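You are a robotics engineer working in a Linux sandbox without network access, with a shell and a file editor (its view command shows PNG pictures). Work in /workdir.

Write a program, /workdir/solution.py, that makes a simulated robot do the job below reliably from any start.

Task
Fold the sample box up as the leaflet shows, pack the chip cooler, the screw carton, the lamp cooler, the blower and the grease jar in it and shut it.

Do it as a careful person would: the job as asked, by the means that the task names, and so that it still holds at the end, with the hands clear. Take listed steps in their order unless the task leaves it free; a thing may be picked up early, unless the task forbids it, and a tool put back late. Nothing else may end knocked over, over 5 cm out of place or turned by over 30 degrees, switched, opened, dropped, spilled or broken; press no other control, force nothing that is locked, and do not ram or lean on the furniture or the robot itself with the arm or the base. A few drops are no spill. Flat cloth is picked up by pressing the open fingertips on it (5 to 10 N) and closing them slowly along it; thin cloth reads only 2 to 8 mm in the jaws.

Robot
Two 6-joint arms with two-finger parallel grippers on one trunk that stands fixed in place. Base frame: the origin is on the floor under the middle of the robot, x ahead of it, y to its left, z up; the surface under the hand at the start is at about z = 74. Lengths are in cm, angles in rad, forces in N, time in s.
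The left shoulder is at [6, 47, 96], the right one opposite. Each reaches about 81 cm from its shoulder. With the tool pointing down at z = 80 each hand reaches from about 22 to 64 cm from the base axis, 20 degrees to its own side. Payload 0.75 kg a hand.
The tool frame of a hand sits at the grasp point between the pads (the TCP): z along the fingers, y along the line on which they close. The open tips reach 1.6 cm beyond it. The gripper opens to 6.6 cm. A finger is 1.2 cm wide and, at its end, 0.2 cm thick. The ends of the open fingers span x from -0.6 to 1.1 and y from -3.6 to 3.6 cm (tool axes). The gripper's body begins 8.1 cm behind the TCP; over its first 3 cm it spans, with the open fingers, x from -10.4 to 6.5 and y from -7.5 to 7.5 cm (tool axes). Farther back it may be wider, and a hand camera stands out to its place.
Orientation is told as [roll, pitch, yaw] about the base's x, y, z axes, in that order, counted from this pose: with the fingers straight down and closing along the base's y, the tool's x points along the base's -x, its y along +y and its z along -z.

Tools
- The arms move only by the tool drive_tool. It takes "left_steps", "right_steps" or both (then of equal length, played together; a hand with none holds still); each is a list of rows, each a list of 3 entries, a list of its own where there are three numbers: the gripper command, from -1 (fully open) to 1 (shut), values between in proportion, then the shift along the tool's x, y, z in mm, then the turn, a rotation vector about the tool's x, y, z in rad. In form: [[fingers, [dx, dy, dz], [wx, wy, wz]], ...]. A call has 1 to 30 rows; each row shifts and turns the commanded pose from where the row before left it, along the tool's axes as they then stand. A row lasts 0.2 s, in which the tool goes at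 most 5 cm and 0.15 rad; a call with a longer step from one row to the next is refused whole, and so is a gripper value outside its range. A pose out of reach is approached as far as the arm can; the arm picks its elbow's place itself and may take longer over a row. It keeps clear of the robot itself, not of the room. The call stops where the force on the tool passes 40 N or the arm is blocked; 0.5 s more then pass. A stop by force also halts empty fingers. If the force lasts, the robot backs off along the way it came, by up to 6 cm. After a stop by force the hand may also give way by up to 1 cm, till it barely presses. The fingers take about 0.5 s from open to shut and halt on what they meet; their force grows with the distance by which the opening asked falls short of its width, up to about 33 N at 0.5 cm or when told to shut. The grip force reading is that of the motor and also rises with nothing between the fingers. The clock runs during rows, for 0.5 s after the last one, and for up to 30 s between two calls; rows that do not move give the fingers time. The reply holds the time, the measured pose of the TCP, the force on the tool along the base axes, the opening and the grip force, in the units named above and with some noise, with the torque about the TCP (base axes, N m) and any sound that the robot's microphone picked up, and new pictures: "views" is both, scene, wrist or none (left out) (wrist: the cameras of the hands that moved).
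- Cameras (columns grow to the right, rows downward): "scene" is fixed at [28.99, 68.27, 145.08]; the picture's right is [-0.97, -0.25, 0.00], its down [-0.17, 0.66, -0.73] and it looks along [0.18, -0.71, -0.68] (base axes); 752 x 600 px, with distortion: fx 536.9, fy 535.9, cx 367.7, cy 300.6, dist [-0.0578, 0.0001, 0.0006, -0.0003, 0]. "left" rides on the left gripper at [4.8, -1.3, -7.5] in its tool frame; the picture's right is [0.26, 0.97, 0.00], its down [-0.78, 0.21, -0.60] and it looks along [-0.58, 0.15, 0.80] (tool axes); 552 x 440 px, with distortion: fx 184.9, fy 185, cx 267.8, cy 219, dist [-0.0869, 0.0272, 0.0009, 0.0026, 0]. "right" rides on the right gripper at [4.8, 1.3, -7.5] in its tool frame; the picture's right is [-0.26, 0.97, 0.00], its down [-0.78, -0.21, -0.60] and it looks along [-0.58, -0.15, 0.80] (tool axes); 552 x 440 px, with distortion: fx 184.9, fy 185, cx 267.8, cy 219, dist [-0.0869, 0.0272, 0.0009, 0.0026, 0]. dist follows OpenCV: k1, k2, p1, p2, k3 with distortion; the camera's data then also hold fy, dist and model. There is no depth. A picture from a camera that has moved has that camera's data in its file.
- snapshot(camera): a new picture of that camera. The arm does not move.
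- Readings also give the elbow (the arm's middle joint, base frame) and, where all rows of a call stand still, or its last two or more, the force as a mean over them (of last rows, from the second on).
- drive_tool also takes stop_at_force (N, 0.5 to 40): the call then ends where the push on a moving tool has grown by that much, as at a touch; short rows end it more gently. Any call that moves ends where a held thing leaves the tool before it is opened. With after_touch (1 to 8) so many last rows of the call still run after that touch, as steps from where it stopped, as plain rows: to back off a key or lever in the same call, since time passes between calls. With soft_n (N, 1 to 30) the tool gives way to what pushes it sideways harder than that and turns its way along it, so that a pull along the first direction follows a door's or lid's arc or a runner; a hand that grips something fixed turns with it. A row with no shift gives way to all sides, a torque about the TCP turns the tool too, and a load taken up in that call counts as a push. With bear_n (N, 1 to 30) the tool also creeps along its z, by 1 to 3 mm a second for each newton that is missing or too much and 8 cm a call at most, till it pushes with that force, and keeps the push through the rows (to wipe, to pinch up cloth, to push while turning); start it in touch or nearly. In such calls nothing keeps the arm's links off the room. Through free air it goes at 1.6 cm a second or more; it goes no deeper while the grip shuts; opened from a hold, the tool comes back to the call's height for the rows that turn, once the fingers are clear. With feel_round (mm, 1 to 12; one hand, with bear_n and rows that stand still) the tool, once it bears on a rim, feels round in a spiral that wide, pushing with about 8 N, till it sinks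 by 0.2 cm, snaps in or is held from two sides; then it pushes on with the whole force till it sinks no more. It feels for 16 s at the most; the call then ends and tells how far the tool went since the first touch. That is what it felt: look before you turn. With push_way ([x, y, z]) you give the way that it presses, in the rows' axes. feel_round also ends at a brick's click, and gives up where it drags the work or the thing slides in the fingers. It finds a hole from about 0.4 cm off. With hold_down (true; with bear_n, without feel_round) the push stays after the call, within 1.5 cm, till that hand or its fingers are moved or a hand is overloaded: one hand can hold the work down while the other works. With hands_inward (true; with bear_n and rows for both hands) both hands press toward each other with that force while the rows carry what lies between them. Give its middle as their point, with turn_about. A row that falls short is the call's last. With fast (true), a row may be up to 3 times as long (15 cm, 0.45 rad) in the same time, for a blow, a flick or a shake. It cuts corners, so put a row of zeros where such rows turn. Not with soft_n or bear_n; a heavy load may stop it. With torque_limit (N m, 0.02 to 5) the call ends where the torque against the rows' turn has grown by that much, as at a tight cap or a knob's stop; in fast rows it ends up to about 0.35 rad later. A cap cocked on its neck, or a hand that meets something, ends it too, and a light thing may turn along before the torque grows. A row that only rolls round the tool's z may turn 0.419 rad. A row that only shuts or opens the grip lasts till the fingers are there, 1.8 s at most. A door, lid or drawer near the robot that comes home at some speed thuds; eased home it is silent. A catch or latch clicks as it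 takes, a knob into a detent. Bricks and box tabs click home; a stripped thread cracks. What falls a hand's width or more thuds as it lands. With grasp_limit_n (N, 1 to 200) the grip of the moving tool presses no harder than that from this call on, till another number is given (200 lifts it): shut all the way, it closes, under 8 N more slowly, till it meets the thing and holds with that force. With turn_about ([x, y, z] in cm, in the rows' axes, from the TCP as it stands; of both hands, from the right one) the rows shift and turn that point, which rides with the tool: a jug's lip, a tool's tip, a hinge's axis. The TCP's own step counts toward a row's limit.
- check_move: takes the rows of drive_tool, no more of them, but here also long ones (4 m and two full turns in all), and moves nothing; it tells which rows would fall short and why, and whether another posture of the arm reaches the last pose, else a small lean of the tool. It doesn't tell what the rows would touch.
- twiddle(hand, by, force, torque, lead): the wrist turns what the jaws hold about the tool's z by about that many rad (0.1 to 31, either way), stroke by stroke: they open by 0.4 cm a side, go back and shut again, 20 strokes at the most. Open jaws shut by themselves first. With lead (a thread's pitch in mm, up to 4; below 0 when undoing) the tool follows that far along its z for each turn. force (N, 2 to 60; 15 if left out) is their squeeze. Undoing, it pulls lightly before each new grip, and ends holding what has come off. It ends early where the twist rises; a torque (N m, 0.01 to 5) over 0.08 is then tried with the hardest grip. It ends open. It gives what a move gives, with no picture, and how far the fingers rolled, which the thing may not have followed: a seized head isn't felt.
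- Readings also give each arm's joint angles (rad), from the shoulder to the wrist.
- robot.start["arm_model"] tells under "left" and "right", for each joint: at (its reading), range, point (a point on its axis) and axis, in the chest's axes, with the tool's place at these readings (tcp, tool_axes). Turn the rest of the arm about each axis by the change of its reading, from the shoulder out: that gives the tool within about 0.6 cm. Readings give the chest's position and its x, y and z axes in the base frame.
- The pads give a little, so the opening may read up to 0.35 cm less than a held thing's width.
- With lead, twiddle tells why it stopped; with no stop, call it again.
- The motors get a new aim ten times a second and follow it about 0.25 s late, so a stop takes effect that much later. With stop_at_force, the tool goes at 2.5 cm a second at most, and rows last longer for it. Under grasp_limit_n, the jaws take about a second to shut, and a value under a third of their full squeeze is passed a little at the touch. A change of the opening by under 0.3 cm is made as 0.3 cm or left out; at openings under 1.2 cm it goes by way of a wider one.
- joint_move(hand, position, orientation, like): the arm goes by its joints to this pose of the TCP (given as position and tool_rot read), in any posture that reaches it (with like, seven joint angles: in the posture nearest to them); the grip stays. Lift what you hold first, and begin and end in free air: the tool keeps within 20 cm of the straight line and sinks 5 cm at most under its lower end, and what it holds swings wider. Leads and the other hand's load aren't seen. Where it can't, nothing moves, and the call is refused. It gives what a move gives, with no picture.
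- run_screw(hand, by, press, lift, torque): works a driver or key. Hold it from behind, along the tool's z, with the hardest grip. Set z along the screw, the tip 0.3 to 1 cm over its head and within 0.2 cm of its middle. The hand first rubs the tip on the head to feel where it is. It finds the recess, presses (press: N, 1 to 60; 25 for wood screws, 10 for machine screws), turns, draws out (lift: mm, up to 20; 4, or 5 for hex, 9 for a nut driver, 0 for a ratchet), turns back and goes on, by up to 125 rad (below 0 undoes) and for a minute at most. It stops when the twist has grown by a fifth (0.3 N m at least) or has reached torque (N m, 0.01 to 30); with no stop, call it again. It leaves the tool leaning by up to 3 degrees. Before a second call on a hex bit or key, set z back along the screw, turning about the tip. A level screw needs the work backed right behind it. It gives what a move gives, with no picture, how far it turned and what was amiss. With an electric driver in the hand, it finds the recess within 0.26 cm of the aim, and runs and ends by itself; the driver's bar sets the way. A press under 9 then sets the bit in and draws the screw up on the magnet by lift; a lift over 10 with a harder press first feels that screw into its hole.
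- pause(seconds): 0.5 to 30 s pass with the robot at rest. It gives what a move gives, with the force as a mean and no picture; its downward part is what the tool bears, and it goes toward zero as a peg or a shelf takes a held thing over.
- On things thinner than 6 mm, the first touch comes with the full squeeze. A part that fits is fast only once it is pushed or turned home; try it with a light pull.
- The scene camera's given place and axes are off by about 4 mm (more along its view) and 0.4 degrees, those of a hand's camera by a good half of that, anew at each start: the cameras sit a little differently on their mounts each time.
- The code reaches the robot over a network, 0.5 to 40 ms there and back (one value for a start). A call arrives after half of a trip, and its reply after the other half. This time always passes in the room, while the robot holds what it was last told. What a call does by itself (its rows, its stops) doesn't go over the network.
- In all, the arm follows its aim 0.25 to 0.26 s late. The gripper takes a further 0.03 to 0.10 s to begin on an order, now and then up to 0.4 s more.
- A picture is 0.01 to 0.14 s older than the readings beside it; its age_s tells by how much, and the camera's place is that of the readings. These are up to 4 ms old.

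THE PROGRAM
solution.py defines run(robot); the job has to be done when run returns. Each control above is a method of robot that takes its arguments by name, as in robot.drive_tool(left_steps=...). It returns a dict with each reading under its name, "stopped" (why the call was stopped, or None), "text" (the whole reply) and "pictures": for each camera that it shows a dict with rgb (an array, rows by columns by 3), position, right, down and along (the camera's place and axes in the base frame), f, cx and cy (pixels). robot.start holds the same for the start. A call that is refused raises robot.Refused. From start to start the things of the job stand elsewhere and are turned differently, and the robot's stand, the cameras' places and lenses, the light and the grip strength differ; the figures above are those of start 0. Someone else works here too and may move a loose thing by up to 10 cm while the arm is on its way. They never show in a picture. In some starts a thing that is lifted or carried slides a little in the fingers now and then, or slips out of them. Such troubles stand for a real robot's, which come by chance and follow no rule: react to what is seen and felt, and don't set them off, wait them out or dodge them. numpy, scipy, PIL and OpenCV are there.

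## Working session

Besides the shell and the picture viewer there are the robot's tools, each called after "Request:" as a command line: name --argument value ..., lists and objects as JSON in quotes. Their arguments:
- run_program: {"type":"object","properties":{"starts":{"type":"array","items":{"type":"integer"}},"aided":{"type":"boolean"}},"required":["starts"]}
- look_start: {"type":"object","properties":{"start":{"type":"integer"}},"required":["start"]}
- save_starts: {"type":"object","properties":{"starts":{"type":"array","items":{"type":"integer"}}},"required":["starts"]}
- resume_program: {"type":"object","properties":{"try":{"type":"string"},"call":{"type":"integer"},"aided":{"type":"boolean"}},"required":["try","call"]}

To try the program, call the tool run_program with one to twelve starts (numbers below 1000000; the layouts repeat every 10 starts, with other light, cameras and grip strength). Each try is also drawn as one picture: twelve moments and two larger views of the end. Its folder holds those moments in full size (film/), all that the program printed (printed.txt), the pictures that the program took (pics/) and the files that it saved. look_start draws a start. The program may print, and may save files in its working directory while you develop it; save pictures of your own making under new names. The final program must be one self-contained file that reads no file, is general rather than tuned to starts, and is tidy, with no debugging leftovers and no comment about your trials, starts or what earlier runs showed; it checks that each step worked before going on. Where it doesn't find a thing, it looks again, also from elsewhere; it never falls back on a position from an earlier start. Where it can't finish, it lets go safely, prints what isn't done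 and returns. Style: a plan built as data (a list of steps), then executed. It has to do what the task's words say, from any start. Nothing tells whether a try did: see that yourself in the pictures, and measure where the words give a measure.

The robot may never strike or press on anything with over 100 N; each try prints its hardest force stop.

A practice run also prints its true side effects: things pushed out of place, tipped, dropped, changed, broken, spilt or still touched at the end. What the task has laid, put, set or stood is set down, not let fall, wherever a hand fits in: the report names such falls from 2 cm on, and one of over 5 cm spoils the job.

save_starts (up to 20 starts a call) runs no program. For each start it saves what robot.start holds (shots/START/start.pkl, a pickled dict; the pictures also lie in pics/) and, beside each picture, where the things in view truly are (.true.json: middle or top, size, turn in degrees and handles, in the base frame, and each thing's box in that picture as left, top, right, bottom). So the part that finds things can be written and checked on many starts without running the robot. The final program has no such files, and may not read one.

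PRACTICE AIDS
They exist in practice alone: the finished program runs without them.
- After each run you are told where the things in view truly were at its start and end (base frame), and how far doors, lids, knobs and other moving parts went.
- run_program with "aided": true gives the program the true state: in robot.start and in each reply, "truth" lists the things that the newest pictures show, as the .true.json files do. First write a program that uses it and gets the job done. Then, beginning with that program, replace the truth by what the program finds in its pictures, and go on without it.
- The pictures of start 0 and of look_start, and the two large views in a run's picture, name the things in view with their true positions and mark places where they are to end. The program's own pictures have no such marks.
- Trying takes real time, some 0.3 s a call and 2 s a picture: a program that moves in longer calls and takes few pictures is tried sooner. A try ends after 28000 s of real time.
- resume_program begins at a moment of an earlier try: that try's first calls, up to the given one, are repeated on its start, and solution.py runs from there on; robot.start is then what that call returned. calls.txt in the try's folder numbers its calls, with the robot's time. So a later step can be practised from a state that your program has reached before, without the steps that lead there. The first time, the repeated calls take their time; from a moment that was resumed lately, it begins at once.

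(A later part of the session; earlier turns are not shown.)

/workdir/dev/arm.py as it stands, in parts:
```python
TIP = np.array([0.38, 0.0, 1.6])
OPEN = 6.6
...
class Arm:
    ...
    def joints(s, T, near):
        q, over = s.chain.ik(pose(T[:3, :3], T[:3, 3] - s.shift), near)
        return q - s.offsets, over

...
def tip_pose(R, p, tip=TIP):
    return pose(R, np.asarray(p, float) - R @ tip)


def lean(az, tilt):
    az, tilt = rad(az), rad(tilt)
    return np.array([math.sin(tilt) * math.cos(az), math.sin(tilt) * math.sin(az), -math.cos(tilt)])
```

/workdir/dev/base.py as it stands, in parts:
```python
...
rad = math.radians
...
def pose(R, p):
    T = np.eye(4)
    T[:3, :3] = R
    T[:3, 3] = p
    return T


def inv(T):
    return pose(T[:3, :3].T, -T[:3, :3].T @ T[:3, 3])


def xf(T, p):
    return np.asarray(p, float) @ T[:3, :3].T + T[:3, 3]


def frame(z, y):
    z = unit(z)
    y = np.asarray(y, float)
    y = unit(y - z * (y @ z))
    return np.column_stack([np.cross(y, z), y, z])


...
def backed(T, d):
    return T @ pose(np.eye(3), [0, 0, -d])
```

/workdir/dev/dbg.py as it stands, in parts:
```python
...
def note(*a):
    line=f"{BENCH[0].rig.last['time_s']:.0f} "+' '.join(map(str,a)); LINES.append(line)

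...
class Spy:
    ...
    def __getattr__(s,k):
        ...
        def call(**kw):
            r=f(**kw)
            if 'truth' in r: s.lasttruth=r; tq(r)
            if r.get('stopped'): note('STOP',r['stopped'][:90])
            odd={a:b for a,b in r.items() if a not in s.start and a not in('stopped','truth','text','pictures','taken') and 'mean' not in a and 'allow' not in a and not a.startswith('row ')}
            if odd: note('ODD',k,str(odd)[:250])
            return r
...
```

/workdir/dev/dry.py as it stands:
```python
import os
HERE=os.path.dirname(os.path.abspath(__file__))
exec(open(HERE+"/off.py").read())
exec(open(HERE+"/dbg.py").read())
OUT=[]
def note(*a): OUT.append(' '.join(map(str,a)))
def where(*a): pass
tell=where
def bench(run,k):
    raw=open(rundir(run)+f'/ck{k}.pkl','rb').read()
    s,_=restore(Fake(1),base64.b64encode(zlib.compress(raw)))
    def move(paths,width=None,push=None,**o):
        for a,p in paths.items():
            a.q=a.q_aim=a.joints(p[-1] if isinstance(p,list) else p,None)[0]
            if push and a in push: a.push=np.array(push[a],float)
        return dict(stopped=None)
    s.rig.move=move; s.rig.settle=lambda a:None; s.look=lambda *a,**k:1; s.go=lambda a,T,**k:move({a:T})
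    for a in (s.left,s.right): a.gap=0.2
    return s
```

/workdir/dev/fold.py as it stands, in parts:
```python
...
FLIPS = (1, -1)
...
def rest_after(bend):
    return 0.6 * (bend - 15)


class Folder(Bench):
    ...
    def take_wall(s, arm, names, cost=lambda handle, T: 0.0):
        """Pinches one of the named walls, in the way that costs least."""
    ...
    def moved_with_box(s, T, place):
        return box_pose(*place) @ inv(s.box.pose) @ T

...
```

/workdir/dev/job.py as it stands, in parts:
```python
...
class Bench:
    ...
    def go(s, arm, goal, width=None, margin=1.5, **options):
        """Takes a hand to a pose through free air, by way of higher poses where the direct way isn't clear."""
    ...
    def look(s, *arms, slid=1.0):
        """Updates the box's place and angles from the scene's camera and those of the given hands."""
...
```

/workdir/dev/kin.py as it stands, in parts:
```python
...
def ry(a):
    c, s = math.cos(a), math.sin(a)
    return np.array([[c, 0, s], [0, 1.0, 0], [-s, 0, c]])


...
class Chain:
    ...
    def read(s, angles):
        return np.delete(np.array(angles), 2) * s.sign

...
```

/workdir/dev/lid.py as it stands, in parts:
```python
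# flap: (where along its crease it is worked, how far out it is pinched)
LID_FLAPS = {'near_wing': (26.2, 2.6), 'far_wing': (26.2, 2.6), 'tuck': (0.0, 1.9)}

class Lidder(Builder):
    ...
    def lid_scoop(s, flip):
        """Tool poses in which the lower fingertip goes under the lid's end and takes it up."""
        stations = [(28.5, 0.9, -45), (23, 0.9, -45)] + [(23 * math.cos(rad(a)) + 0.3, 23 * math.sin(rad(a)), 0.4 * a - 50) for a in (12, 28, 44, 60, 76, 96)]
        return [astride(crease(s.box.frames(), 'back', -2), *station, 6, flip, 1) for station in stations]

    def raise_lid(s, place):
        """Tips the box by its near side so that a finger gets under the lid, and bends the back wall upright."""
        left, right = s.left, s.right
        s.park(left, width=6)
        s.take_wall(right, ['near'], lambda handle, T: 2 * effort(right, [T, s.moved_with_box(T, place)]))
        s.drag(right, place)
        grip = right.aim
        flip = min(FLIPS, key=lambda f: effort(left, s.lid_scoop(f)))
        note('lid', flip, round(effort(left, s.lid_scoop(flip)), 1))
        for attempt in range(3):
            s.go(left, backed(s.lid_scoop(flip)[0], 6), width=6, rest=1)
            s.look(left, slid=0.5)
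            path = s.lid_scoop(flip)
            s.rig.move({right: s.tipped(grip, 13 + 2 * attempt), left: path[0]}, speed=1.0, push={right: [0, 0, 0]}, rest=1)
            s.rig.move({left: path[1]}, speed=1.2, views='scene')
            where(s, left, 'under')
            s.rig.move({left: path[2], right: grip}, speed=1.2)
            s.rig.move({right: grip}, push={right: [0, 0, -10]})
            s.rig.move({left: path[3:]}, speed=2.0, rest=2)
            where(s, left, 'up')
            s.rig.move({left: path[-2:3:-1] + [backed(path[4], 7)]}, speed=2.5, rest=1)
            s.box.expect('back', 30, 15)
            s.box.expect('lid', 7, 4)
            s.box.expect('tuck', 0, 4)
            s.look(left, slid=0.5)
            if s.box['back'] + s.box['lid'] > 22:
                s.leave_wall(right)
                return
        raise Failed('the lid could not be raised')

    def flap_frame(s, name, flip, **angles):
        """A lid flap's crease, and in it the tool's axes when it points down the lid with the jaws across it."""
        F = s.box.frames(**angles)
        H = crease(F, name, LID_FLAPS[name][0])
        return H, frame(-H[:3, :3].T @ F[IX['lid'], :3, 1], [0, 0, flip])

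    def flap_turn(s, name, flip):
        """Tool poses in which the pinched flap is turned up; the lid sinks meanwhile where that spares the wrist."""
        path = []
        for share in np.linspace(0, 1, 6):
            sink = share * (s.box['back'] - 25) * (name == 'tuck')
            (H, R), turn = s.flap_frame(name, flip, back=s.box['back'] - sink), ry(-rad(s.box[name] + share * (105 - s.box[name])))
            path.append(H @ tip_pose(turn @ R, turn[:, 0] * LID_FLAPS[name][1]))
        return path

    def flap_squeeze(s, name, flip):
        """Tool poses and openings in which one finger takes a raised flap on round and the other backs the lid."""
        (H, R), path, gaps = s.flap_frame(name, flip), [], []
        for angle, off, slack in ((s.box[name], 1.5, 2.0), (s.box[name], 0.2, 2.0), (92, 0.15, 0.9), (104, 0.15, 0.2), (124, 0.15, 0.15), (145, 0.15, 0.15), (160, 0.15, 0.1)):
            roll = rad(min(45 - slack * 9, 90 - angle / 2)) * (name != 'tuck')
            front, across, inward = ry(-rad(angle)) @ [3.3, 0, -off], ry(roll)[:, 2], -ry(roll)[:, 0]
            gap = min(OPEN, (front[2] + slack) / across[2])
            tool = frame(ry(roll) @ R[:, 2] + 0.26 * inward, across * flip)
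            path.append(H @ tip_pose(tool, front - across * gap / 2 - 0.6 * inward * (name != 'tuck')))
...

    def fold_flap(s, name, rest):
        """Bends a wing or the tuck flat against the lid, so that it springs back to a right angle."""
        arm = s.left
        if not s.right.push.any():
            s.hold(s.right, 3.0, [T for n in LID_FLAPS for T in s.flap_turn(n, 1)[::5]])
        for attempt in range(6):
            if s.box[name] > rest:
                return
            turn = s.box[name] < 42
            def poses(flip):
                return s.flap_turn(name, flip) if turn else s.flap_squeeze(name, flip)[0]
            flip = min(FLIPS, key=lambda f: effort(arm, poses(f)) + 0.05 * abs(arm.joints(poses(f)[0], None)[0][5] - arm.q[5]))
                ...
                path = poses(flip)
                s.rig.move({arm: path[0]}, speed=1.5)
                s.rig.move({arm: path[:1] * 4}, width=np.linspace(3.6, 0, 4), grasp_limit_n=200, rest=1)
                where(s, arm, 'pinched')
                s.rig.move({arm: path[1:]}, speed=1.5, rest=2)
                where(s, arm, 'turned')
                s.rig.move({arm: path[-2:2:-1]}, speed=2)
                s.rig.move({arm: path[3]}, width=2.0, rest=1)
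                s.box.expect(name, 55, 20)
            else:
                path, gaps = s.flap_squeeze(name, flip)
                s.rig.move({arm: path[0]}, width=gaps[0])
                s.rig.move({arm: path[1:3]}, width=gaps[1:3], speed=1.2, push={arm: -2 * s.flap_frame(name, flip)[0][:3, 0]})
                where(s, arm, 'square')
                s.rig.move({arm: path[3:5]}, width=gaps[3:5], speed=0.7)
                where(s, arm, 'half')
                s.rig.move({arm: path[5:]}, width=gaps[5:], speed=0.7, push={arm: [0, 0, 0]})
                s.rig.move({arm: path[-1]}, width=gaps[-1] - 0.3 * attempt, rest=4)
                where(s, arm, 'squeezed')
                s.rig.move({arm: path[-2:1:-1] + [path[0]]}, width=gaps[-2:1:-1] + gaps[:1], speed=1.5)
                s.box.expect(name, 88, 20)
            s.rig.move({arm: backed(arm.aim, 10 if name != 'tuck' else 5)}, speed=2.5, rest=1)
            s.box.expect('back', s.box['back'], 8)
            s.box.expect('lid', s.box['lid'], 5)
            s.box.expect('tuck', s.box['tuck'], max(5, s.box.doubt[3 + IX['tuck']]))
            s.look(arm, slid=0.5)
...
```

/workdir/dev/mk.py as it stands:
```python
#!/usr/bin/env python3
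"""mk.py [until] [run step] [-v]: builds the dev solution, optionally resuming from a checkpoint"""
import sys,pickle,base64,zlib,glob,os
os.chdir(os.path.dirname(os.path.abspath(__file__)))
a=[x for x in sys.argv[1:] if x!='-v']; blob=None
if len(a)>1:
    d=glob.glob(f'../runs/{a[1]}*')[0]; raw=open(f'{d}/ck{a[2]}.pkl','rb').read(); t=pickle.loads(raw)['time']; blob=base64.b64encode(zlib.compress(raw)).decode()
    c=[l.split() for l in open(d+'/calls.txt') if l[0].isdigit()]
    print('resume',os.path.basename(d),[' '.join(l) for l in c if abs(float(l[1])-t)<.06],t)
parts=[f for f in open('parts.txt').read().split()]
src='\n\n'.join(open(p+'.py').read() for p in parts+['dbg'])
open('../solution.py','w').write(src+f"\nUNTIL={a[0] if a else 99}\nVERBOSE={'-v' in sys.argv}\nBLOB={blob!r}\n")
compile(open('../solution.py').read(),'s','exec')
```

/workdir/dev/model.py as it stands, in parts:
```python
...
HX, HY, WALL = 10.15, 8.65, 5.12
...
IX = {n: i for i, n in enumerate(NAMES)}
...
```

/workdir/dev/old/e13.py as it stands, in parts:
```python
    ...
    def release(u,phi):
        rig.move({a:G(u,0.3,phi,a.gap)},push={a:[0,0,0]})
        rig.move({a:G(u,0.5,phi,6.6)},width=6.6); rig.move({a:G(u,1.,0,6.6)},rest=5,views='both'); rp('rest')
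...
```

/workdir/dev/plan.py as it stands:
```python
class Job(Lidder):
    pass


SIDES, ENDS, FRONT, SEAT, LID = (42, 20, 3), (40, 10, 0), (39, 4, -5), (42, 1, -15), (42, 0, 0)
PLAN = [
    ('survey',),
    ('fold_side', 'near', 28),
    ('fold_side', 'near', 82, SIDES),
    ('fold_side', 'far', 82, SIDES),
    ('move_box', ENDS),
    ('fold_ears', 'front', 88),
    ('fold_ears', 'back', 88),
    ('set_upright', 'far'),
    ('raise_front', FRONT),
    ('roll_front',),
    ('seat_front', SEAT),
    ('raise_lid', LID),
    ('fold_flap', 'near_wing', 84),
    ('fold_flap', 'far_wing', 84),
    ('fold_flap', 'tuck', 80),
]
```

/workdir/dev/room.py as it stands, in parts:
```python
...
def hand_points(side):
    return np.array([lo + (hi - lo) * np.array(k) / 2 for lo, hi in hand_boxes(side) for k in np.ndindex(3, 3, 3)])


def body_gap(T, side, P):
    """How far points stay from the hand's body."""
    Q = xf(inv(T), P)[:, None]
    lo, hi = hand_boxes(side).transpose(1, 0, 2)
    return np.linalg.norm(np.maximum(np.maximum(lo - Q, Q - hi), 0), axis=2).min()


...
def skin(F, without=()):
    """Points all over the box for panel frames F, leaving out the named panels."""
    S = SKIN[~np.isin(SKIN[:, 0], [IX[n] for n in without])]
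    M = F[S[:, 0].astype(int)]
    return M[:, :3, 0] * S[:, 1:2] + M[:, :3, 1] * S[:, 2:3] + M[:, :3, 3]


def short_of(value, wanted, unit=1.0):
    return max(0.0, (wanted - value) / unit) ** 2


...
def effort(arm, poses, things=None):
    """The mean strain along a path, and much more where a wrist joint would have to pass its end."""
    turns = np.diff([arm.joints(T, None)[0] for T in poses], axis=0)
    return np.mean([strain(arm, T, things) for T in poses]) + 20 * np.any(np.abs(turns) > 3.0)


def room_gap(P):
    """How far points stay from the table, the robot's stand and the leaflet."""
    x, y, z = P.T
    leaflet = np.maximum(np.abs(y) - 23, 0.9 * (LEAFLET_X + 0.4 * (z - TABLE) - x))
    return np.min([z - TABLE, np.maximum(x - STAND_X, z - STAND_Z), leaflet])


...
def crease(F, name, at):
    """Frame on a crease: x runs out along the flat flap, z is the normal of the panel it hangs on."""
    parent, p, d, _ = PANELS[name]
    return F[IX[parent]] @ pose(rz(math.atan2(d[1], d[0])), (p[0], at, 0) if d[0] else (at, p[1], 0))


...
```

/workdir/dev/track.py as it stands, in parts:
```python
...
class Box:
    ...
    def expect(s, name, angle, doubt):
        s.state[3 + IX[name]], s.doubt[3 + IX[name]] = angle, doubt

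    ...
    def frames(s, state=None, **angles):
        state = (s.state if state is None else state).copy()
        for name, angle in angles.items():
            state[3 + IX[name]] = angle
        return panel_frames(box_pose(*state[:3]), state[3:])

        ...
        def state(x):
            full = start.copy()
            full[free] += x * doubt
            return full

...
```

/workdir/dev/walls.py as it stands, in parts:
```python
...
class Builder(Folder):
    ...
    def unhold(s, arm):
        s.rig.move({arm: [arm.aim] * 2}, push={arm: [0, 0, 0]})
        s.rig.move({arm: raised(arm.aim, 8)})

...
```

```bash
cd /workdir/dev; python3 - <<'E'
s=open('lid.py').read()
a=s.index('    def flap_turn'); b=s.index('    def fold_flap')
s=s[:a]+'''    def flap_turn(s, name, flip):
        """Tool poses in which the pinched flap is turned up."""
        (H, R), (at, radius, slant, last) = s.flap_frame(name, flip), LID_FLAPS[name]
        R = frame(R[:, 2] - [slant, 0, 0], R[:, 1])
        return [H @ tip_pose(ry(-a) @ R, ry(-a)[:, 0] * radius) for a in np.radians(np.linspace(s.box[name], last, 6))]

    def wing_squeeze(s, name, flip):
        """Tool poses and openings in which one finger takes a raised wing on round and the other backs the lid."""
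        (H, R), path, gaps = s.flap_frame(name, flip), [], []
        for angle, off, slack, roll in ((s.box[name], 2.0, 2, 0), (s.box[name], 0.6, 2, 0), (90, 0.2, 2, 0), (96, 0.2, 0.8, 36),
                                        (106, 0.2, 0.2, 37), (124, 0.2, 0.15, 28), (145, 0.2, 0.15, 17), (160, 0.2, 0.1, 10)):
            front, (inward, _, across) = ry(-rad(angle))[:, 0] * 3.45 + [off, 0, 0.15 * (angle > 120)], (ry(rad(roll)) * [-1, 1, 1]).T
            gaps.append((front[2] + slack) / across[2])
            path.append(H @ tip_pose(frame(R[:, 2] + 0.26 * inward, across * flip), front - across * gaps[-1] / 2 - 0.6 * inward))
        return path, gaps

'''+s[b:]
s=s.replace("""LID_FLAPS = {'near_wing': (26.2, 2.6), 'far_wing': (26.2, 2.6), 'tuck': (0.0, 1.9)}""","""LID_FLAPS = {'near_wing': (25.8, 2.8, 0.2, 120), 'far_wing': (25.8, 2.8, 0.2, 120), 'tuck': (0.0, 1.9, 0.0, 108)}""")
s=s.replace("how far out it is pinched)","how far out and how slanting it is pinched, how far it is turned)")
s=s.replace("s.flap_squeeze","s.wing_squeeze")
s=s.replace('''                s.rig.move({arm: path[3:5]}, width=gaps[3:5], speed=0.7)
                where(s, arm, 'half')
                s.rig.move({arm: path[5:]}, width=gaps[5:], speed=0.7, push={arm: [0, 0, 0]})
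''','''                s.rig.move({arm: path[3:6]}, width=gaps[3:6], speed=0.8)
                where(s, arm, 'half')
                s.rig.move({arm: path[6:]}, width=gaps[6:], speed=0.7, push={arm: [0, 0, 0]})
''')
s=s.replace("width=gaps[-1] - 0.3 * attempt, rest=4","width=gaps[-1] - 0.3 * max(0, attempt - 1), rest=4")
s=s.replace("s.box.expect(name, 55, 20)","s.box.expect(name, rest_after(LID_FLAPS[name][3]), 15)")
open('lid.py','w').write(s)
s=open('plan.py').read()
s=s.replace("('fold_flap', 'tuck', 80)","('fold_flap', 'tuck', 45)")
open('plan.py','w').write(s)
E
python3 - <<'E'
from dry import *
for place in [(42,0,0),(42,0,5),(41,1,0)]:
    OUT.clear(); s=bench('066',12); s.box.state[:3]=place
    try: s.fold_flap('near_wing',84); s.fold_flap('far_wing',84); s.fold_flap('tuck',45)
    except Exception as e: print(e)
    print(place,OUT)
E
./mk.py 15 066 12
```

```text
(42, 0, 0) ['hold right 0.7 tilt 34', 'flap near_wing True -1 0.1', 'flap near_wing False -1 0.3', 'flap far_wing True -1 0.1', 'flap far_wing False -1 0.3', 'flap tuck True -1 0.0']
(42, 0, 5) ['hold right 0.6 tilt 22', 'flap near_wing True -1 0.5', 'flap near_wing False -1 1.0', 'flap far_wing True -1 0.0', 'flap far_wing False -1 0.0', 'flap tuck True -1 0.0']
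(41, 1, 0) ['hold right 0.7 tilt 34', 'flap near_wing True -1 0.1', 'flap near_wing False -1 0.3', 'flap far_wing True -1 0.0', 'flap far_wing False -1 0.2', 'flap tuck True -1 0.0']
resume 066_start1 ['674 1036.3 s drive_tool'] 1036.3
```

Request:
resume_program --try "066_start1" --call 674 --aided true

```text
start 1: the program ran to its end; ended at 1197 s after 105 calls; force stops 0; side effects: sample box is still touched; picture: runs/071_start1/film.png
truly, at the start (base frame, cm): sample box middle [42.0, 3.9, 74.1], turned 13.0 degrees; chip cooler middle [36.5, -21.9, 75.2], turned -65.0 degrees; sample box inside top [42.0, 4.0, 74.3], turned 13.0 degrees; screw carton middle [42.6, -34.2, 75.1], turned -107.0 degrees; lamp cooler middle [46.3, -25.4, 75.2], turned -98.0 degrees; blower middle [60.3, -19.6, 75.0], turned -125.0 degrees; grease jar middle [57.0, -35.9, 75.4], turned -105.0 degrees; sample box left side middle [29.6, 1.0, 74.1], turned to 0.0 degrees (shut 90.0, open 0.0); sample box left back ear middle [27.1, 11.9, 74.1], turned to 0.0 degrees (shut 90.0, open 0.0); sample box left front ear middle [32.1, -9.9, 74.1], turned to -0.0 degrees (shut 90.0, open 0.0); sample box back wall middle [39.5, 14.8, 74.1], turned to -0.0 degrees (shut 90.0, open 0.0); sample box front wall middle [44.5, -7.1, 74.1], turned to -0.0 degrees (shut 90.0, open 0.0); sample box wall top middle [45.2, -9.9, 74.1], turned to -0.0 degrees (shut 90.0, open 0.0); sample box left lid wing middle [25.6, 23.0, 74.1], turned to 0.0 degrees (shut 90.0, open 0.0); sample box inner wall middle [45.8, -12.6, 74.1], turned to -0.0 degrees (shut 90.0, open 0.0); sample box lid middle [37.1, 25.3, 74.1], turned to -0.0 degrees (shut 90.0, open 0.0)
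truly, at the end (base frame, cm): sample box middle [42.0, -0.7, 74.1], turned 3.0 degrees; chip cooler middle [36.5, -21.9, 75.2], turned -65.0 degrees; sample box inside top [42.0, -0.5, 74.3], turned 3.0 degrees; screw carton middle [42.6, -34.2, 75.1], turned -107.0 degrees; lamp cooler middle [46.3, -25.4, 75.2], turned -98.0 degrees; blower middle [60.3, -19.6, 75.0], turned -125.0 degrees; grease jar middle [57.0, -35.9, 75.4], turned -105.0 degrees; sample box left back ear middle [34.1, 7.6, 76.8], turned to 82.5 degrees (shut 90.0, open 0.0); sample box left side middle [31.8, -1.3, 76.7], turned to 88.6 degrees (shut 90.0, open 0.0); sample box back wall middle [41.4, 10.2, 75.4], turned to 29.7 degrees (shut 90.0, open 0.0); sample box inner wall middle [42.4, -8.7, 76.9], turned to 100.1 degrees (shut 90.0, open 0.0); sample box right back ear middle [48.9, 8.2, 76.8], turned to 85.1 degrees (shut 90.0, open 0.0); sample box wall top middle [42.4, -9.0, 79.3], turned to 78.9 degrees (shut 90.0, open 0.0); sample box right side middle [52.2, -0.2, 76.7], turned to 88.8 degrees (shut 90.0, open 0.0); sample box right lid wing middle [51.6, 19.5, 82.4], turned to 60.5 degrees (shut 90.0, open 0.0); sample box lid middle [40.9, 19.5, 80.7], turned to -0.3 degrees (shut 90.0, open 0.0)
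truly, parts that move: sample box left side turns from 90 (shut) to 0 (open) degrees: 0 at the start, 0 to 88.8 on the way, 88.6 at the end; sample box left back ear turns from 90 (shut) to 0 (open) degrees: 0 at the start, 0 to 84.5 on the way, 82.5 at the end; sample box left front ear turns from 90 (shut) to 0 (open) degrees: -0 at the start, -0 to 89.6 on the way, 89.6 at the end; sample box back wall turns from 90 (shut) to 0 (open) degrees: -0 at the start, -0 to 39.5 on the way, 29.7 at the end; sample box front wall turns from 90 (shut) to 0 (open) degrees: -0 at the start, -0 to 89.6 on the way, 89.6 at the end; sample box wall top turns from 90 (shut) to 0 (open) degrees: -0 at the start, -0 to 79 on the way, 78.9 at the end; sample box left lid wing turns from 90 (shut) to 0 (open) degrees: 0 at the start, 0 to 161.3 on the way, 92.9 at the end; sample box inner wall turns from 90 (shut) to 0 (open) degrees: -0 at the start, -0 to 100.1 on the way, 100.1 at the end
FAILED the far_wing does not stay bent
```

```bash
cd /workdir/dev; ./l | tail -n +7 | grep -v ODD | head -40
```

```text
1048 look#1 269 0.73 [42. -0.6 -0.3] K28 L-2 T4 | d[-0.3 -0.1 -0.3] K27 fW1 T1
1052 pinched l tip[-12.5 24. 7.4] err[-0. -0.1 -0.1] gap0.19 g26.4 F[-2. 1. 2.] o18/75.92 K27 L-1 fW1 T1 [42.2 -0.6 0.] 
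1056 turned l tip[-8.6 23. 9.5] err[-0.3 0. -0.2] gap0.21 g26.0 F[-9. -2. 2.] o18/75.92 K26 nW118 fW1 T-8 [42.2 -0.6 0.] 
1062 look#2 372 0.73 [42. -0.6 -0.2] K30 L-5 nW59 | d[-0.2 0. -0.2] K28 L-3 nW60 fW1 T-1
1062 flap near_wing False -1 0.4
1067 look#3 307 0.65 [42. -0.8 -0.1] K29 L-5 nW59 | d[-0.2 -0.1 -0.1] K28 L-3 nW60 fW1 T-1
1070 square l tip[-9.9 24.1 8.1] err[0.6 0.2 0.] gap5.28 g0.1 F[-8. -1. -10.] o18/75.93 K27 L-2 nW101 fW1 T-1 [42.2 -0.7 0.] 
1074 half l tip[-7. 23.9 8.5] err[0.6 0.2 0.1] gap3.63 g1.2 F[1. 1. -6.] o19/75.92 K27 L-2 nW130 fW1 T-1 [42.2 -0.7 0.] 
1074 STOP row 7 (left hand): the held thing left the tool; the commanded pose is now the 
1080 squeezed l tip[-6.7 23.9 8.4] err[0.3 -0. 0.5] gap1.44 g3.2 F[6. -2. -10.] o12/75.91 K29 L-2 nW161 fW1 T-1 [42.2 -0.7 0.] 
1085 look#4 300 0.66 [41.9 -0.9 -0.2] K27 L-4 nW93 | d[-0.3 -0.1 -0.2] K26 L-2 nW93 fW1 T-1
1085 == 13 fold_flap far_wing 84
1085 flap far_wing True -1 0.1
1091 look#5 251 0.77 [41.9 -0.9 -0.2] K27 L-4 nW92 T-2 | d[-0.3 -0.1 -0.2] K26 L-2 nW93 fW1 T-1
1095 pinched l tip[12.3 24.2 7.] err[-0.2 -0. -0.2] gap0.19 g26.2 F[-5. 2. 4.] o14/75.93 K26 L-2 nW93 T-1 [42.1 -0.8 0.] 
1100 turned l tip[8.2 23.3 9.3] err[-0. 0. -0.2] gap0.19 g25.9 F[16. -3. -8.] o13/75.91 K28 L-4 nW93 fW119 T-3 [42.1 -0.8 0.] 
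1105 look#6 221 0.66 [41.9 -0.8 0.2] K27 L-2 nW92 fW61 T-2 | d[-0.2 0. 0.2] K27 L-2 nW93 fW60 T-2
1105 flap far_wing False -1 0.4
1109 look#7 283 0.63 [41.9 -0.9 0.3] K26 L-2 nW92 fW61 | d[-0.2 -0.1 0.3] K27 L-2 nW93 fW60 T-2
1113 square l tip[10.1 23.7 7.7] err[-0.3 -0.2 -0.2] gap5.49 g0.0 F[22. -0. -8.] o15/75.91 K37 nW93 fW69 T-1 [42.1 -0.8 0.] 
1117 half l tip[6.7 23.6 7.8] err[-0.9 -0.1 -0.5] gap3.53 g0.3 F[14. -1. -8.] o15/75.92 K37 nW93 fW60 T-1 [42.1 -0.8 1.] 
1120 squeezed l tip[6.9 24. 7.6] err[-0.2 -0. -0.] gap1.44 g0.1 F[10. -1. -7.] o14/75.92 K34 nW93 fW60 T-1 [42. -0.8 1.] 
1125 look#8 211 0.62 [41.8 -0.8 1.1] K31 L-2 nW92 fW60 | d[-0.2 0. 0.1] K30 nW93 fW60
1125 flap far_wing False -1 0.2
1127 look#9 261 0.59 [41.8 -0.8 1.2] K30 L-2 nW92 fW61 | d[-0.2 0. 0.2] K30 nW93 fW60
1130 square l tip[9.7 23. 8.8] err[-0.8 -0.2 -0.2] gap5.47 g0.1 F[18. -1. -7.] o14/75.92 K25 L-1 nW93 fW68 [42. -0.8 1.] 
1134 half l tip[6.6 23. 8.8] err[-1. -0. -0.6] gap3.51 g0.0 F[3. -1. -7.] o14/75.92 K29 nW93 fW47 [42. -0.8 1.] 
1138 squeezed l tip[7.2 23.3 8.9] err[0.1 -0. 0.1] gap1.12 g0.2 F[6. -1. -6.] o14/75.92 K30 nW93 fW47 [42. -0.8 1.] 
1143 look#10 227 0.64 [41.8 -0.8 1.2] K30 L-3 nW92 fW47 T2 | d[-0.2 -0. 0.2] K28 nW93 fW47
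1143 flap far_wing False -1 0.3
1145 look#11 263 0.60 [41.9 -0.9 1.2] K29 L-3 nW92 fW47 T2 | d[-0.1 -0.1 0.2] K28 nW93 fW47
1149 square l tip[10. 23.6 8.4] err[-0.5 0. -0.2] gap5.47 g0.1 F[20. -1. -8.] o17/75.92 K40 nW93 fW69 [42. -0.8 1.] 
1152 half l tip[6.7 23.2 8.5] err[-0.9 -0.2 -0.4] gap3.57 g0.3 F[16. -1. -8.] o15/75.92 K39 nW93 fW60 [42. -0.8 2.] 
1156 squeezed l tip[6.8 23.7 8.1] err[-0.3 0.1 -0.2] gap0.89 g0.0 F[14. -1. -8.] o16/75.92 K36 nW93 fW60 [42. -0.7 2.] 
1161 look#12 234 0.63 [41.8 -0.8 2.4] K29 nW92 fW61 | d[-0.2 -0.1 0.4] K30 nW93 fW60
1161 flap far_wing False -1 0.1
1163 look#13 212 0.60 [41.8 -0.7 2.5] K29 nW92 fW61 T1 | d[-0.2 -0. 0.5] K30 nW93 fW60
1167 square l tip[9.9 23. 8.7] err[-0.6 -0.3 -0.3] gap5.57 g0.1 F[14. -2. -6.] o15/75.92 K24 L-1 nW93 fW60 [42. -0.7 2.] 
1170 half l tip[6.7 23. 8.8] err[-0.9 -0.1 -0.5] gap3.55 g0.0 F[14. -1. -8.] o17/75.92 K29 L-1 nW93 fW47 T1 [42. -0.8 2.] 
1174 squeezed l tip[7. 23.4 8.6] err[-0.1 0. -0.1] gap0.74 g6.5 F[0. 2. -1.] o15/75.92 K32 L-3 nW93 fW46 T1 [42. -0.8 2.] 
```

```bash
cd /workdir/dev; python3 - <<'E'
s=open('lid.py').read()
s=s.replace("((s.box[name], 2.0, 2, 0), (s.box[name], 0.6, 2, 0), (90, 0.2, 2, 0), (96, 0.2, 0.8, 36),","((s.box[name], 1.8, 1.4, 48), (s.box[name], 0.4, 1.4, 48), (82, 0.2, 1.1, 46), (96, 0.2, 0.5, 42),")
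s=s.replace("gaps.append((front[2] + slack) / across[2])","gaps.append(min(OPEN, (front[2] + slack) / across[2]))")
s=s.replace("[:, 0] * 3.45 +","[:, 0] * 3.3 +")
s=s.replace("R[:, 2] + 0.26 * inward","R[:, 2] + 0.2 * inward")
s=s.replace("push={arm: -2 * s.flap","push={arm: -1.5 * s.flap")
open('lid.py','w').write(s)
E
python3 - <<'E'
from dry import *
s=bench('071',13); s.box.expect('far_wing',60,0);s.box.expect('near_wing',60,0)
for n in ('near_wing','far_wing'):
  for f in FLIPS:
    p,g=s.wing_squeeze(n,f); H=s.flap_frame(n,f)[0]
    print(n,f,effort(s.left,p))
    for T,w in list(zip(p,g))[::3]: print(round(w,1), xf(inv(H)@T,TIP+[0,w/2,0]), xf(inv(H)@T,TIP-[0,w/2,0]), round(room_gap(xf(T,hand_points(1))),1), *s.left.joints(T,None))
E
./mk.py 15 071 13
```

```text
near_wing 1 2.968319132889868
6.4 [3.85 0.   2.41] [-0.88  0.   -1.85] -0.3 [-0.15  0.63  2.53 -1.81  1.29 -0.72] -36.952099012511106
5.1 [ 0.3  -0.    2.88] [-3.1 -0.  -0.9] 1.1 [-0.15  0.6   2.46 -1.8   1.24 -0.93] -34.88662632039474
2.3 [-1.93  0.    1.87] [-2.6  -0.   -0.33] 1.9 [-0.18  0.54  2.47 -1.85  1.15 -1.39] -35.32979934832419
near_wing -1 0.1187396529306059
6.4 [-0.88 -0.   -1.85] [ 3.85 -0.    2.41] 3.8 [-0.15  0.61  2.52 -1.8   1.28  2.38] -36.69967491267738
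5.1 [-3.1 -0.  -0.9] [ 0.3  -0.    2.88] 4.2 [-0.15  0.58  2.44 -1.79  1.23  2.17] -34.518598990745886
2.3 [-2.6  -0.   -0.33] [-1.93 -0.    1.87] 3.6 [-0.17  0.53  2.45 -1.83  1.14  1.72] -34.728181774978864
far_wing 1 22.232478940258574
6.4 [3.85 0.   2.41] [-0.88  0.   -1.85] 3.6 [-0.08  0.97  1.37 -1.3   1.41  2.97] -10.260853493153697
5.1 [0.3  0.   2.88] [-3.1  0.  -0.9] 4.2 [-0.09  0.88  1.52 -1.29  1.39 -3.15] -12.94923113836981
2.3 [-1.93  0.    1.87] [-2.6   0.   -0.33] 3.6 [-0.1   0.86  1.53 -1.22  1.36 -2.76] -13.124635033707754
far_wing -1 2.7823799977618386
6.4 [-0.88 -0.   -1.85] [3.85 0.   2.41] -0.3 [-0.08  0.99  1.34 -1.3   1.41 -0.18] -9.67484714143226
5.1 [-3.1  0.  -0.9] [0.3  0.   2.88] 1.1 [-0.09  0.91  1.49 -1.29  1.39 -0.02] -12.321943949466593
2.3 [-2.6  -0.   -0.33] [-1.93 -0.    1.87] 3.2 [-0.1   0.88  1.49 -1.21  1.37  0.37] -12.38062095164073
resume 071_start1 ['705 1085.4 s drive_tool', '706 1085.4 s snapshot'] 1085.4
```

```bash
cd /workdir/dev; python3 - <<'E'
s=open('lid.py').read()
s=s.replace("""[(23 * math.cos(rad(a)) + 0.3, 23 * math.sin(rad(a)), 0.4 * a - 50) for a in (12, 28, 44, 60, 76, 96)]""","""[(23 * math.cos(rad(a)), 22.6 * math.sin(rad(a)), 0.37 * a - 50) for a in (12, 28, 44, 60, 78, 96, 116)]""")
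s=s.replace("s.rig.move({left: path[-2:3:-1] + [backed(path[4], 7)]}, speed=2.5, rest=1)","s.rig.move({left: path[-2:3:-1] + [backed(path[4], 7)]}, speed=2.5, rest=1)")
s=s.replace("s.box.expect('back', 30, 15)\n            s.box.expect('lid', 7, 4)","s.box.expect('back', 30, 6)\n            s.box.expect('lid', 10, 15)")
s=s.replace("if s.box['back'] + s.box['lid'] > 22:","if s.box['back'] + s.box['lid'] > 33:")
s=s.replace('''        (H, R), (at, radius, slant, last) = s.flap_frame(name, flip), LID_FLAPS[name]
        R = frame(R[:, 2] - [slant, 0, 0], R[:, 1])
        return [H @ tip_pose(ry(-a) @ R, ry(-a)[:, 0] * radius) for a in np.radians(np.linspace(s.box[name], last, 6))]
''','''        (at, radius, slant, last), path = LID_FLAPS[name], []
        for share in np.linspace(0, 1, 6):
            sink = share * (s.box['back'] + s.box['lid'] - 27) * (name == 'tuck')
            (H, R), turn = s.flap_frame(name, flip, lid=s.box['lid'] - sink), ry(-rad(s.box[name] + share * (last - s.box[name])))
            path.append(H @ tip_pose(turn @ frame(R[:, 2] - [slant, 0, 0], R[:, 1]), turn[:, 0] * radius))
        return path
''')
s=s.replace('''which the pinched flap is turned up."""''','''which the pinched flap is turned up; for the tuck the lid sinks meanwhile, which spares the wrist."""''')
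open('lid.py','w').write(s)
E
./mk.py 15 065 11
```

```text
resume 065_start1 ['651 995.9 s drive_tool', '652 995.9 s snapshot'] 995.9
```

Request:
resume_program --try "065_start1" --call 652 --aided true

```text
start 1: the program ran to its end; ended at 1144 s after 93 calls; force stops 0; side effects: sample box is still touched; picture: runs/072_start1/film.png
truly, at the start (base frame, cm): sample box middle [42.0, 3.9, 74.1], turned 13.0 degrees; chip cooler middle [36.5, -21.9, 75.2], turned -65.0 degrees; sample box inside top [42.0, 4.0, 74.3], turned 13.0 degrees; screw carton middle [42.6, -34.2, 75.1], turned -107.0 degrees; lamp cooler middle [46.3, -25.4, 75.2], turned -98.0 degrees; blower middle [60.3, -19.6, 75.0], turned -125.0 degrees; grease jar middle [57.0, -35.9, 75.4], turned -105.0 degrees; sample box left side middle [29.6, 1.0, 74.1], turned to 0.0 degrees (shut 90.0, open 0.0); sample box left back ear middle [27.1, 11.9, 74.1], turned to 0.0 degrees (shut 90.0, open 0.0); sample box left front ear middle [32.1, -9.9, 74.1], turned to -0.0 degrees (shut 90.0, open 0.0); sample box back wall middle [39.5, 14.8, 74.1], turned to -0.0 degrees (shut 90.0, open 0.0); sample box front wall middle [44.5, -7.1, 74.1], turned to -0.0 degrees (shut 90.0, open 0.0); sample box wall top middle [45.2, -9.9, 74.1], turned to -0.0 degrees (shut 90.0, open 0.0); sample box left lid wing middle [25.6, 23.0, 74.1], turned to 0.0 degrees (shut 90.0, open 0.0); sample box inner wall middle [45.8, -12.6, 74.1], turned to -0.0 degrees (shut 90.0, open 0.0); sample box lid middle [37.1, 25.3, 74.1], turned to -0.0 degrees (shut 90.0, open 0.0)
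truly, at the end (base frame, cm): sample box middle [42.1, -1.5, 74.1], turned -2.0 degrees; sample box inside top [42.1, -1.3, 74.3], turned -2.0 degrees; screw carton middle [42.6, -34.2, 75.1], turned -107.0 degrees; sample box lid flap middle [42.9, 25.0, 87.9], turned to 51.8 degrees (shut 90.0, open 0.0); sample box left back ear middle [35.0, 7.5, 76.8], turned to 82.3 degrees (shut 90.0, open 0.0); sample box left side middle [31.9, -1.2, 76.7], turned to 88.6 degrees (shut 90.0, open 0.0); sample box back wall middle [42.5, 9.6, 75.1], turned to 21.7 degrees (shut 90.0, open 0.0); sample box inner wall middle [41.9, -9.4, 76.9], turned to 100.1 degrees (shut 90.0, open 0.0); sample box wall top middle [41.9, -9.8, 79.3], turned to 78.9 degrees (shut 90.0, open 0.0); sample box right back ear middle [49.7, 6.9, 76.8], turned to 85.2 degrees (shut 90.0, open 0.0); sample box right side middle [52.3, -1.8, 76.7], turned to 88.8 degrees (shut 90.0, open 0.0); sample box lid middle [42.7, 18.5, 80.9], turned to 15.1 degrees (shut 90.0, open 0.0); sample box right lid wing middle [52.5, 17.2, 82.7], turned to 86.6 degrees (shut 90.0, open 0.0); sample box left lid wing middle [33.1, 17.8, 82.7], turned to 92.5 degrees (shut 90.0, open 0.0); sample box leaflet middle [78.4, -5.1, 87.3], turned -97.0 degrees
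truly, parts that move: sample box left side turns from 90 (shut) to 0 (open) degrees: 0 at the start, 0 to 90.1 on the way, 88.6 at the end; sample box left back ear turns from 90 (shut) to 0 (open) degrees: 0 at the start, 0 to 88 on the way, 82.3 at the end; sample box left front ear turns from 90 (shut) to 0 (open) degrees: -0 at the start, -0 to 89.7 on the way, 89.7 at the end; sample box back wall turns from 90 (shut) to 0 (open) degrees: -0 at the start, -0 to 62.1 on the way, 21.7 at the end; sample box front wall turns from 90 (shut) to 0 (open) degrees: -0 at the start, -0 to 89.6 on the way, 89.5 at the end; sample box wall top turns from 90 (shut) to 0 (open) degrees: -0 at the start, -0 to 79 on the way, 78.9 at the end; sample box left lid wing turns from 90 (shut) to 0 (open) degrees: 0 at the start, -1.1 to 157.2 on the way, 92.5 at the end; sample box inner wall turns from 90 (shut) to 0 (open) degrees: -0 at the start, -0 to 100.1 on the way, 100.1 at the end
```

```bash
cd /workdir/dev; sed -i "s/and not a.startswith('row ')/and not a.startswith('row')/" dbg.py; grep -c "startswith('row" dbg.py; ./l | tail -n +7 | grep -v ODD | head -44 | cut -c1-170
```

```text
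1
1018 look#1 524 0.97 [42.3 -0.2 -1.3] | d[-0.2 0.1 0.7] F90 R79 I100
1022 under l tip[-2. 29.4 3.3] err[0. -0.1 0.1] gap6.04 g0.1 F[8. 1. -8.] K2 [42.8 -0.3 -1.] 
1030 up l tip[-2.9 -2.1 20.4] err[0.5 0.4 0.5] gap6.06 g0.5 F[-4. 10. 3.] o5/77.64 K62 L44 nW-1 T82 [43. -2.2 -7.] 
1034 look#2 148 0.41 [42.4 -1.5 -3.] K16 L30 T12 | d[-0.3 -0.1 0.] K24 L14 nW-1 T43
1037 == 12 fold_flap near_wing 84
1037 hold right 0.4 tilt 22
1041 look#3 491 0.87 [42.4 -1.5 -2.7] K17 L29 T14 | d[-0.2 -0.1 0.3] K24 L14 nW-1 T43
1045 held r tip[-2.2 2.8 0.3] err[-0.2 -0.2 -0.] gap0.0 g20.9 F[8. 2. 18.] K24 L14 nW-1 T43 [42.6 -1.4 -3.] 
1045 flap near_wing True -1 0.0
1047 look#4 134 0.35 [42.4 -1.5 -3.1] K18 L27 T16 | d[-0.2 -0.1 -0.1] K24 L14 nW-1 T43
1051 pinched l tip[-12.4 21.8 10.] err[0.1 -0.2 -0.] gap0.23 g26.3 F[-5. 3. 1.] o19/75.82 K26 L14 T43 [42.6 -1.4 -3.] 
1056 turned l tip[-8.7 20.4 11.5] err[-0.5 0.1 -0.3] gap0.21 g26.5 F[-12. 6. 2.] o20/75.82 K23 L19 nW119 T-8 [42.6 -1.4 -3.] 
1061 look#5 305 0.85 [42.3 -1.5 -2.9] K27 L16 nW59 T9 | d[-0.2 0. 0.1] K27 L16 nW60 T11
1061 flap near_wing False 1 0.0
1065 look#6 305 0.67 [42.3 -1.4 -2.7] K27 L16 nW59 T9 | d[-0.2 0.1 0.3] K27 L16 nW60 T11
1069 square l tip[-8.3 21.8 10.9] err[0.1 0.2 -0.1] gap6.33 g1.1 F[-10. 4. 4.] o20/75.83 K27 L15 nW84 T11 [42.5 -1.5 -3.] 
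1071 half l tip[-7.8 21.3 11.1] err[-0.1 0. -0.2] gap3.5 g1.0 F[-6. 3. -7.] o22/75.83 K26 L16 nW121 T11 [42.5 -1.5 -3.] 
1071 STOP row 7 (left hand): the held thing left the tool; the commanded pose is now the 
1075 STOP row 1 (left hand): the held thing left the tool; the commanded pose is now the 
1080 squeezed l tip[-7.5 21.5 11.] err[-0.2 -0.2 0.2] gap1.39 g2.4 F[-0. -1. -7.] o13/75.82 K28 L16 nW157 T11 [42.5 -1.5 -3.] 
1084 look#7 274 0.67 [42.2 -1.4 -2.7] K27 L16 nW92 T10 | d[-0.2 0.1 0.3] K28 L16 nW93 T11
1084 == 13 fold_flap far_wing 84
1084 flap far_wing True -1 0.9
1091 look#8 254 0.69 [42.1 -1.6 -2.8] K28 L14 nW91 T10 | d[-0.3 -0.1 0.2] K28 L16 nW93 T11
1095 pinched l tip[12.3 22. 10.4] err[-0.2 -0. -0.1] gap0.19 g25.7 F[-13. 4. 4.] o14/75.82 K28 L16 nW93 T11 [42.4 -1.5 -3.] 
1100 turned l tip[8.3 20.4 12.2] err[0.1 0. -0.2] gap0.21 g25.7 F[18. -6. -6.] o14/75.83 K28 L15 nW93 fW118 [42.3 -1.6 -3.] 
1105 look#9 266 0.82 [42.1 -1.6 -2.6] K28 L14 nW92 fW60 T9 | d[-0.2 -0.1 0.4] K28 L15 nW93 fW60 T11
1105 flap far_wing False -1 0.0
1111 look#10 286 0.68 [42. -1.5 -2.5] K28 L15 nW92 fW60 T10 | d[-0.3 0.1 0.5] K28 L15 nW93 fW60 T11
1115 square l tip[8.2 21.5 11.] err[-0.3 -0.1 -0.1] gap6.42 g0.5 F[19. -3. -6.] o15/75.82 K28 L14 nW93 fW85 T11 [42.3 -1.6 -3.] 
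1117 half l tip[7.6 21.3 11.5] err[-0.1 0. 0.1] gap3.27 g1.1 F[-0. 0. -7.] o16/75.84 K29 L14 nW93 fW121 T11 [42.2 -1.5 -2.] 
1117 STOP row 7 (left hand): the held thing left the tool; the commanded pose is now the 
1123 squeezed l tip[7.4 21.3 11.7] err[0.1 -0.3 0.7] gap1.48 g2.9 F[5. -3. -8.] o14/75.85 K31 L14 nW93 fW153 T11 [42.2 -1.5 -2.] 
1127 look#11 265 0.69 [41.9 -1.5 -1.7] K28 L17 nW93 fW87 T10 | d[-0.2 0. 0.3] K30 L14 nW93 fW87 T11
1127 == 14 fold_flap tuck 45
1127 flap tuck True -1 0.0
1132 look#12 304 0.74 [41.9 -1.5 -1.8] K29 L16 nW91 fW87 T10 | d[-0.2 0. 0.2] K30 L14 nW93 fW87 T11
1136 pinched l tip[0. 26. 15.1] err[0. 0.1 -0.2] gap0.19 g25.9 F[-6. 1. 0.] o15/75.83 K30 L14 nW93 fW87 T11 [42.1 -1.5 -2.] 
1140 turned l tip[0. 26.2 11.2] err[0. -0.1 -0.] gap0.21 g26.0 F[-11. 12. 1.] o16/75.83 K17 L14 nW93 fW87 T103 [42.1 -1.5 -2.] 
1144 look#13 321 0.85 [41.8 -1.4 -1.7] K23 L14 nW92 fW86 T52 | d[-0.3 0.1 0.3] K22 L15 nW92 fW87 T52
```

```bash
cd /workdir/dev; python3 - <<'E'
s=open('lid.py').read()
s=s.replace('''        s.take_wall(right, ['near'], lambda handle, T: 2 * effort(right, [T, s.moved_with_box(T, place)]))
''','''        swept = skin(s.box.frames(back=90, lid=45), ['base', 'near', 'near_front', 'front', 'rim', 'inner'])
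        s.take_wall(right, ['near'], lambda handle, T: 2 * effort(right, [T, s.moved_with_box(T, place)]) + short_of(body_gap(T, right.side, swept), 4))
''')
s=s.replace("[(23 * math.cos(rad(a)), 22.6 * math.sin(rad(a)), 0.37 * a - 50) for a in (12, 28, 44, 60, 78, 96, 116)]","[(r * math.cos(rad(a)), r * math.sin(rad(a)), 0.37 * a - 50) for a, r in\n                                                          ((12, 23), (28, 23), (44, 23), (60, 23), (78, 23), (92, 21.5), (104, 19.5), (116, 19))]")
s=s.replace("path[-2:3:-1] + [backed(path[4], 7)]","path[-2:4:-1] + [backed(path[5], 7)]")
open('lid.py','w').write(s)
s=open('dbg.py').read()
s=s.replace("not a.startswith('row')","not a.startswith('row ')")
open('dbg.py','w').write(s)
E
grep -n "odd=" dbg.py | cut -c1-220
python3 - <<'E'
from dry import *
s=bench('065',11)
s.raise_lid((42,0,0)); print(OUT)
E
./mk.py 15 065 11
```

```text
37:            odd={a:b for a,b in r.items() if a not in s.start and a not in('stopped','truth','text','pictures','taken') and 'mean' not in a and 'allow' not in a and not a.startswith('row ')}
["take ('near', -4.5, -1, -24) 5.1", 'lid 1 1.3']
resume 065_start1 ['651 995.9 s drive_tool', '652 995.9 s snapshot'] 995.9
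```

```bash
cd /workdir/dev; sed -i "s/not a.startswith('row ')/not a.startswith('stopped')/" dbg.py; cat > shut.py <<'E'
class Closer(Lidder):
    """Shuts the box: the left hand brings the lid over and backs it, the right steers the tuck in."""

    def across_box(s, arm, tips, pitch, toward):
        """Poses with the open fingertips side by side across the box at these points, pointing along it (y = toward)."""
        ways = [[s.box.pose @ tip_pose(frame(lean(90 * toward, 90 - pitch), [flip, 0, 0]), p) for p in tips] for flip in FLIPS]
        return min(ways, key=lambda poses: effort(arm, poses))

    def lid_push(s, flip, back, lid, d, pitch, gap, off=0.0):
        """The pose in which the upper fingertip touches the lid's back, d from its crease."""
        R = s.box.pose[:3, :3] @ frame(lean(-90, 90 - pitch), [0, 0, flip])
        spot = xf(s.box.frames(back=back, lid=lid)[IX['lid']], [0, 13.77 + d, -0.25 - off])
        return tip_pose(R, spot, TIP + [0, flip * gap / 2, 0])

    def tuck_push(s, flip, lid, angle, off):
        """The pose and opening in which one fingertip is on the tuck's face and the other on the lid's."""
        H, roll = crease(s.box.frames(lid=lid), 'tuck', 0), rad(40)
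        front = ry(-rad(angle)) @ [2.8, 0, -0.2 - off]
        gap = max(3.5, (front[2] + 0.25 + off) / math.cos(roll))
        return H @ tip_pose(ry(roll) @ frame([-1, 0, 0], [0, 0, flip]), front, TIP + [0, flip * gap / 2, 0]), gap

    def lower_lid(s):
        """Raises the back wall and brings the lid down till the wings are in, with the left jaws astride its crease."""
        left, right = s.left, s.right
        stop = s.across_box(right, [[0, -HY - 3, 5], [0, -HY - 0.7, 2.5]], 45, 1)
        back, lid = s.box['back'], s.box['lid']
        stations = [(back, lid, 22, 25, 2.5, 2.5), (back, lid, 15, 25, 2.5, 2.5), (back + 15, lid, 14, 28, 2.5), (65, lid, 12, 32, 3), (89, lid + 5, 11, 38, 3),
                    (89, lid + 5, 4.5, 40, 4), (89, 40, 4.5, 46, 5.3), (89, 65, 4.5, 54, 5.3)]
        flip = min(FLIPS, key=lambda f: effort(left, [s.lid_push(f, *station) for station in stations]))
        note('lower', flip, round(effort(left, [s.lid_push(flip, *station) for station in stations]), 1), round(effort(right, stop), 1))
        s.go(right, stop[0], width=OPEN)
        s.rig.move({right: stop[1]})
        path = [s.lid_push(flip, *station) for station in stations]
        s.go(left, path[0], width=2.5, margin=1)
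        for part in (slice(1, 5), slice(5, 6), slice(6, 8)):
            s.rig.move({left: path[part]}, width=[station[4] for station in stations[part]], speed=1.5, rest=2, views='scene')
            where(s, left, 'lid')
        s.rig.move({right: backed(stop[0], 5)})
        for name, angle, doubt in (('back', 88, 2), ('lid', 65, 6), ('near_back', 89, 0), ('far_back', 89, 0), ('near_wing', 90, 0), ('far_wing', 90, 0)):
            s.box.expect(name, angle, doubt)
        s.lid_flip = flip

    def tuck_in(s):
        """Bends the tuck in over the front wall and presses the lid home."""
        left, right = s.left, s.right
        flip = min(FLIPS, key=lambda f: effort(right, [s.tuck_push(f, lid, 90, 0)[0] for lid in (65, 78)]))
        note('tuck', flip, round(effort(right, [s.tuck_push(flip, lid, 90, 0)[0] for lid in (65, 78)]), 1))
        s.go(right, backed(s.tuck_push(flip, s.box['lid'], s.box['tuck'], 0)[0], 6), width=4, rest=1)
        s.look(right, left, slid=0.5)
        lid = s.box['lid']
        path, gaps = zip(*[s.tuck_push(flip, lid, *station) for station in ((s.box['tuck'], 1.0), (s.box['tuck'], 0), (75, 0), (92, 0), (108, 0))])
        s.rig.move({right: list(path)}, width=gaps, speed=1.0, push={right: 4 * s.box.pose[:3, 1]}, rest=2, grasp_limit_n=200, views='both')
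        where(s, right, 'bent')
        low = 168 - s.box['back']
        s.rig.move({right: s.tuck_push(flip, low, 108, 0)[0], left: s.lid_push(s.lid_flip, 89, 78, 4.5, 58, 5.3)}, speed=0.7, rest=2, views='both')
        where(s, right, 'entered')
        s.rig.move({right: backed(right.aim, 6), left: s.lid_push(s.lid_flip, 89, 88, 4.5, 62, 5.3)}, push={right: [0, 0, 0]}, speed=1.5, rest=2)
        where(s, left, 'down')
        for name, angle in (('lid', 88), ('tuck', 90)):
            s.box.expect(name, angle, 4)
        press = s.across_box(right, [[0, -6, WALL + h] for h in (5, 0.5)], 65, 1)
        s.go(right, press[0], width=OPEN)
        s.rig.move({right: press[1]}, speed=1.0)
        s.rig.move({right: [press[1]] * 2}, push={right: [0, 0, -8]}, rest=3)
        where(s, right, 'pressed')
        s.rig.move({right: press[0], left: backed(left.aim, 6)}, push={right: [0, 0, 0]}, rest=3)
        where(s, right, 'free')
        s.look(right, left, slid=0.5)
E
python3 - <<'E'
s=open('plan.py').read()
s=s.replace("class Job(Lidder)","class Job(Closer)").replace("""    ('fold_flap', 'tuck', 45),
""","""    ('fold_flap', 'tuck', 45),
    ('release',),
    ('lower_lid',),
    ('tuck_in',),
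""").replace("    pass","    def release(s):\n        s.unhold(s.right)")
open('plan.py','w').write(s)
E
echo "base kin cam model arm see track room job fold walls lid shut plan" > parts.txt
python3 - <<'E'
from dry import *
s=bench('072',15)
s.release(); s.lower_lid(); s.tuck_in(); print(OUT)
E
./mk.py 18 065 11
```

```text
['lower -1 0.0 0.0', 'tuck -1 0.0']
resume 065_start1 ['651 995.9 s drive_tool', '652 995.9 s snapshot'] 995.9
```

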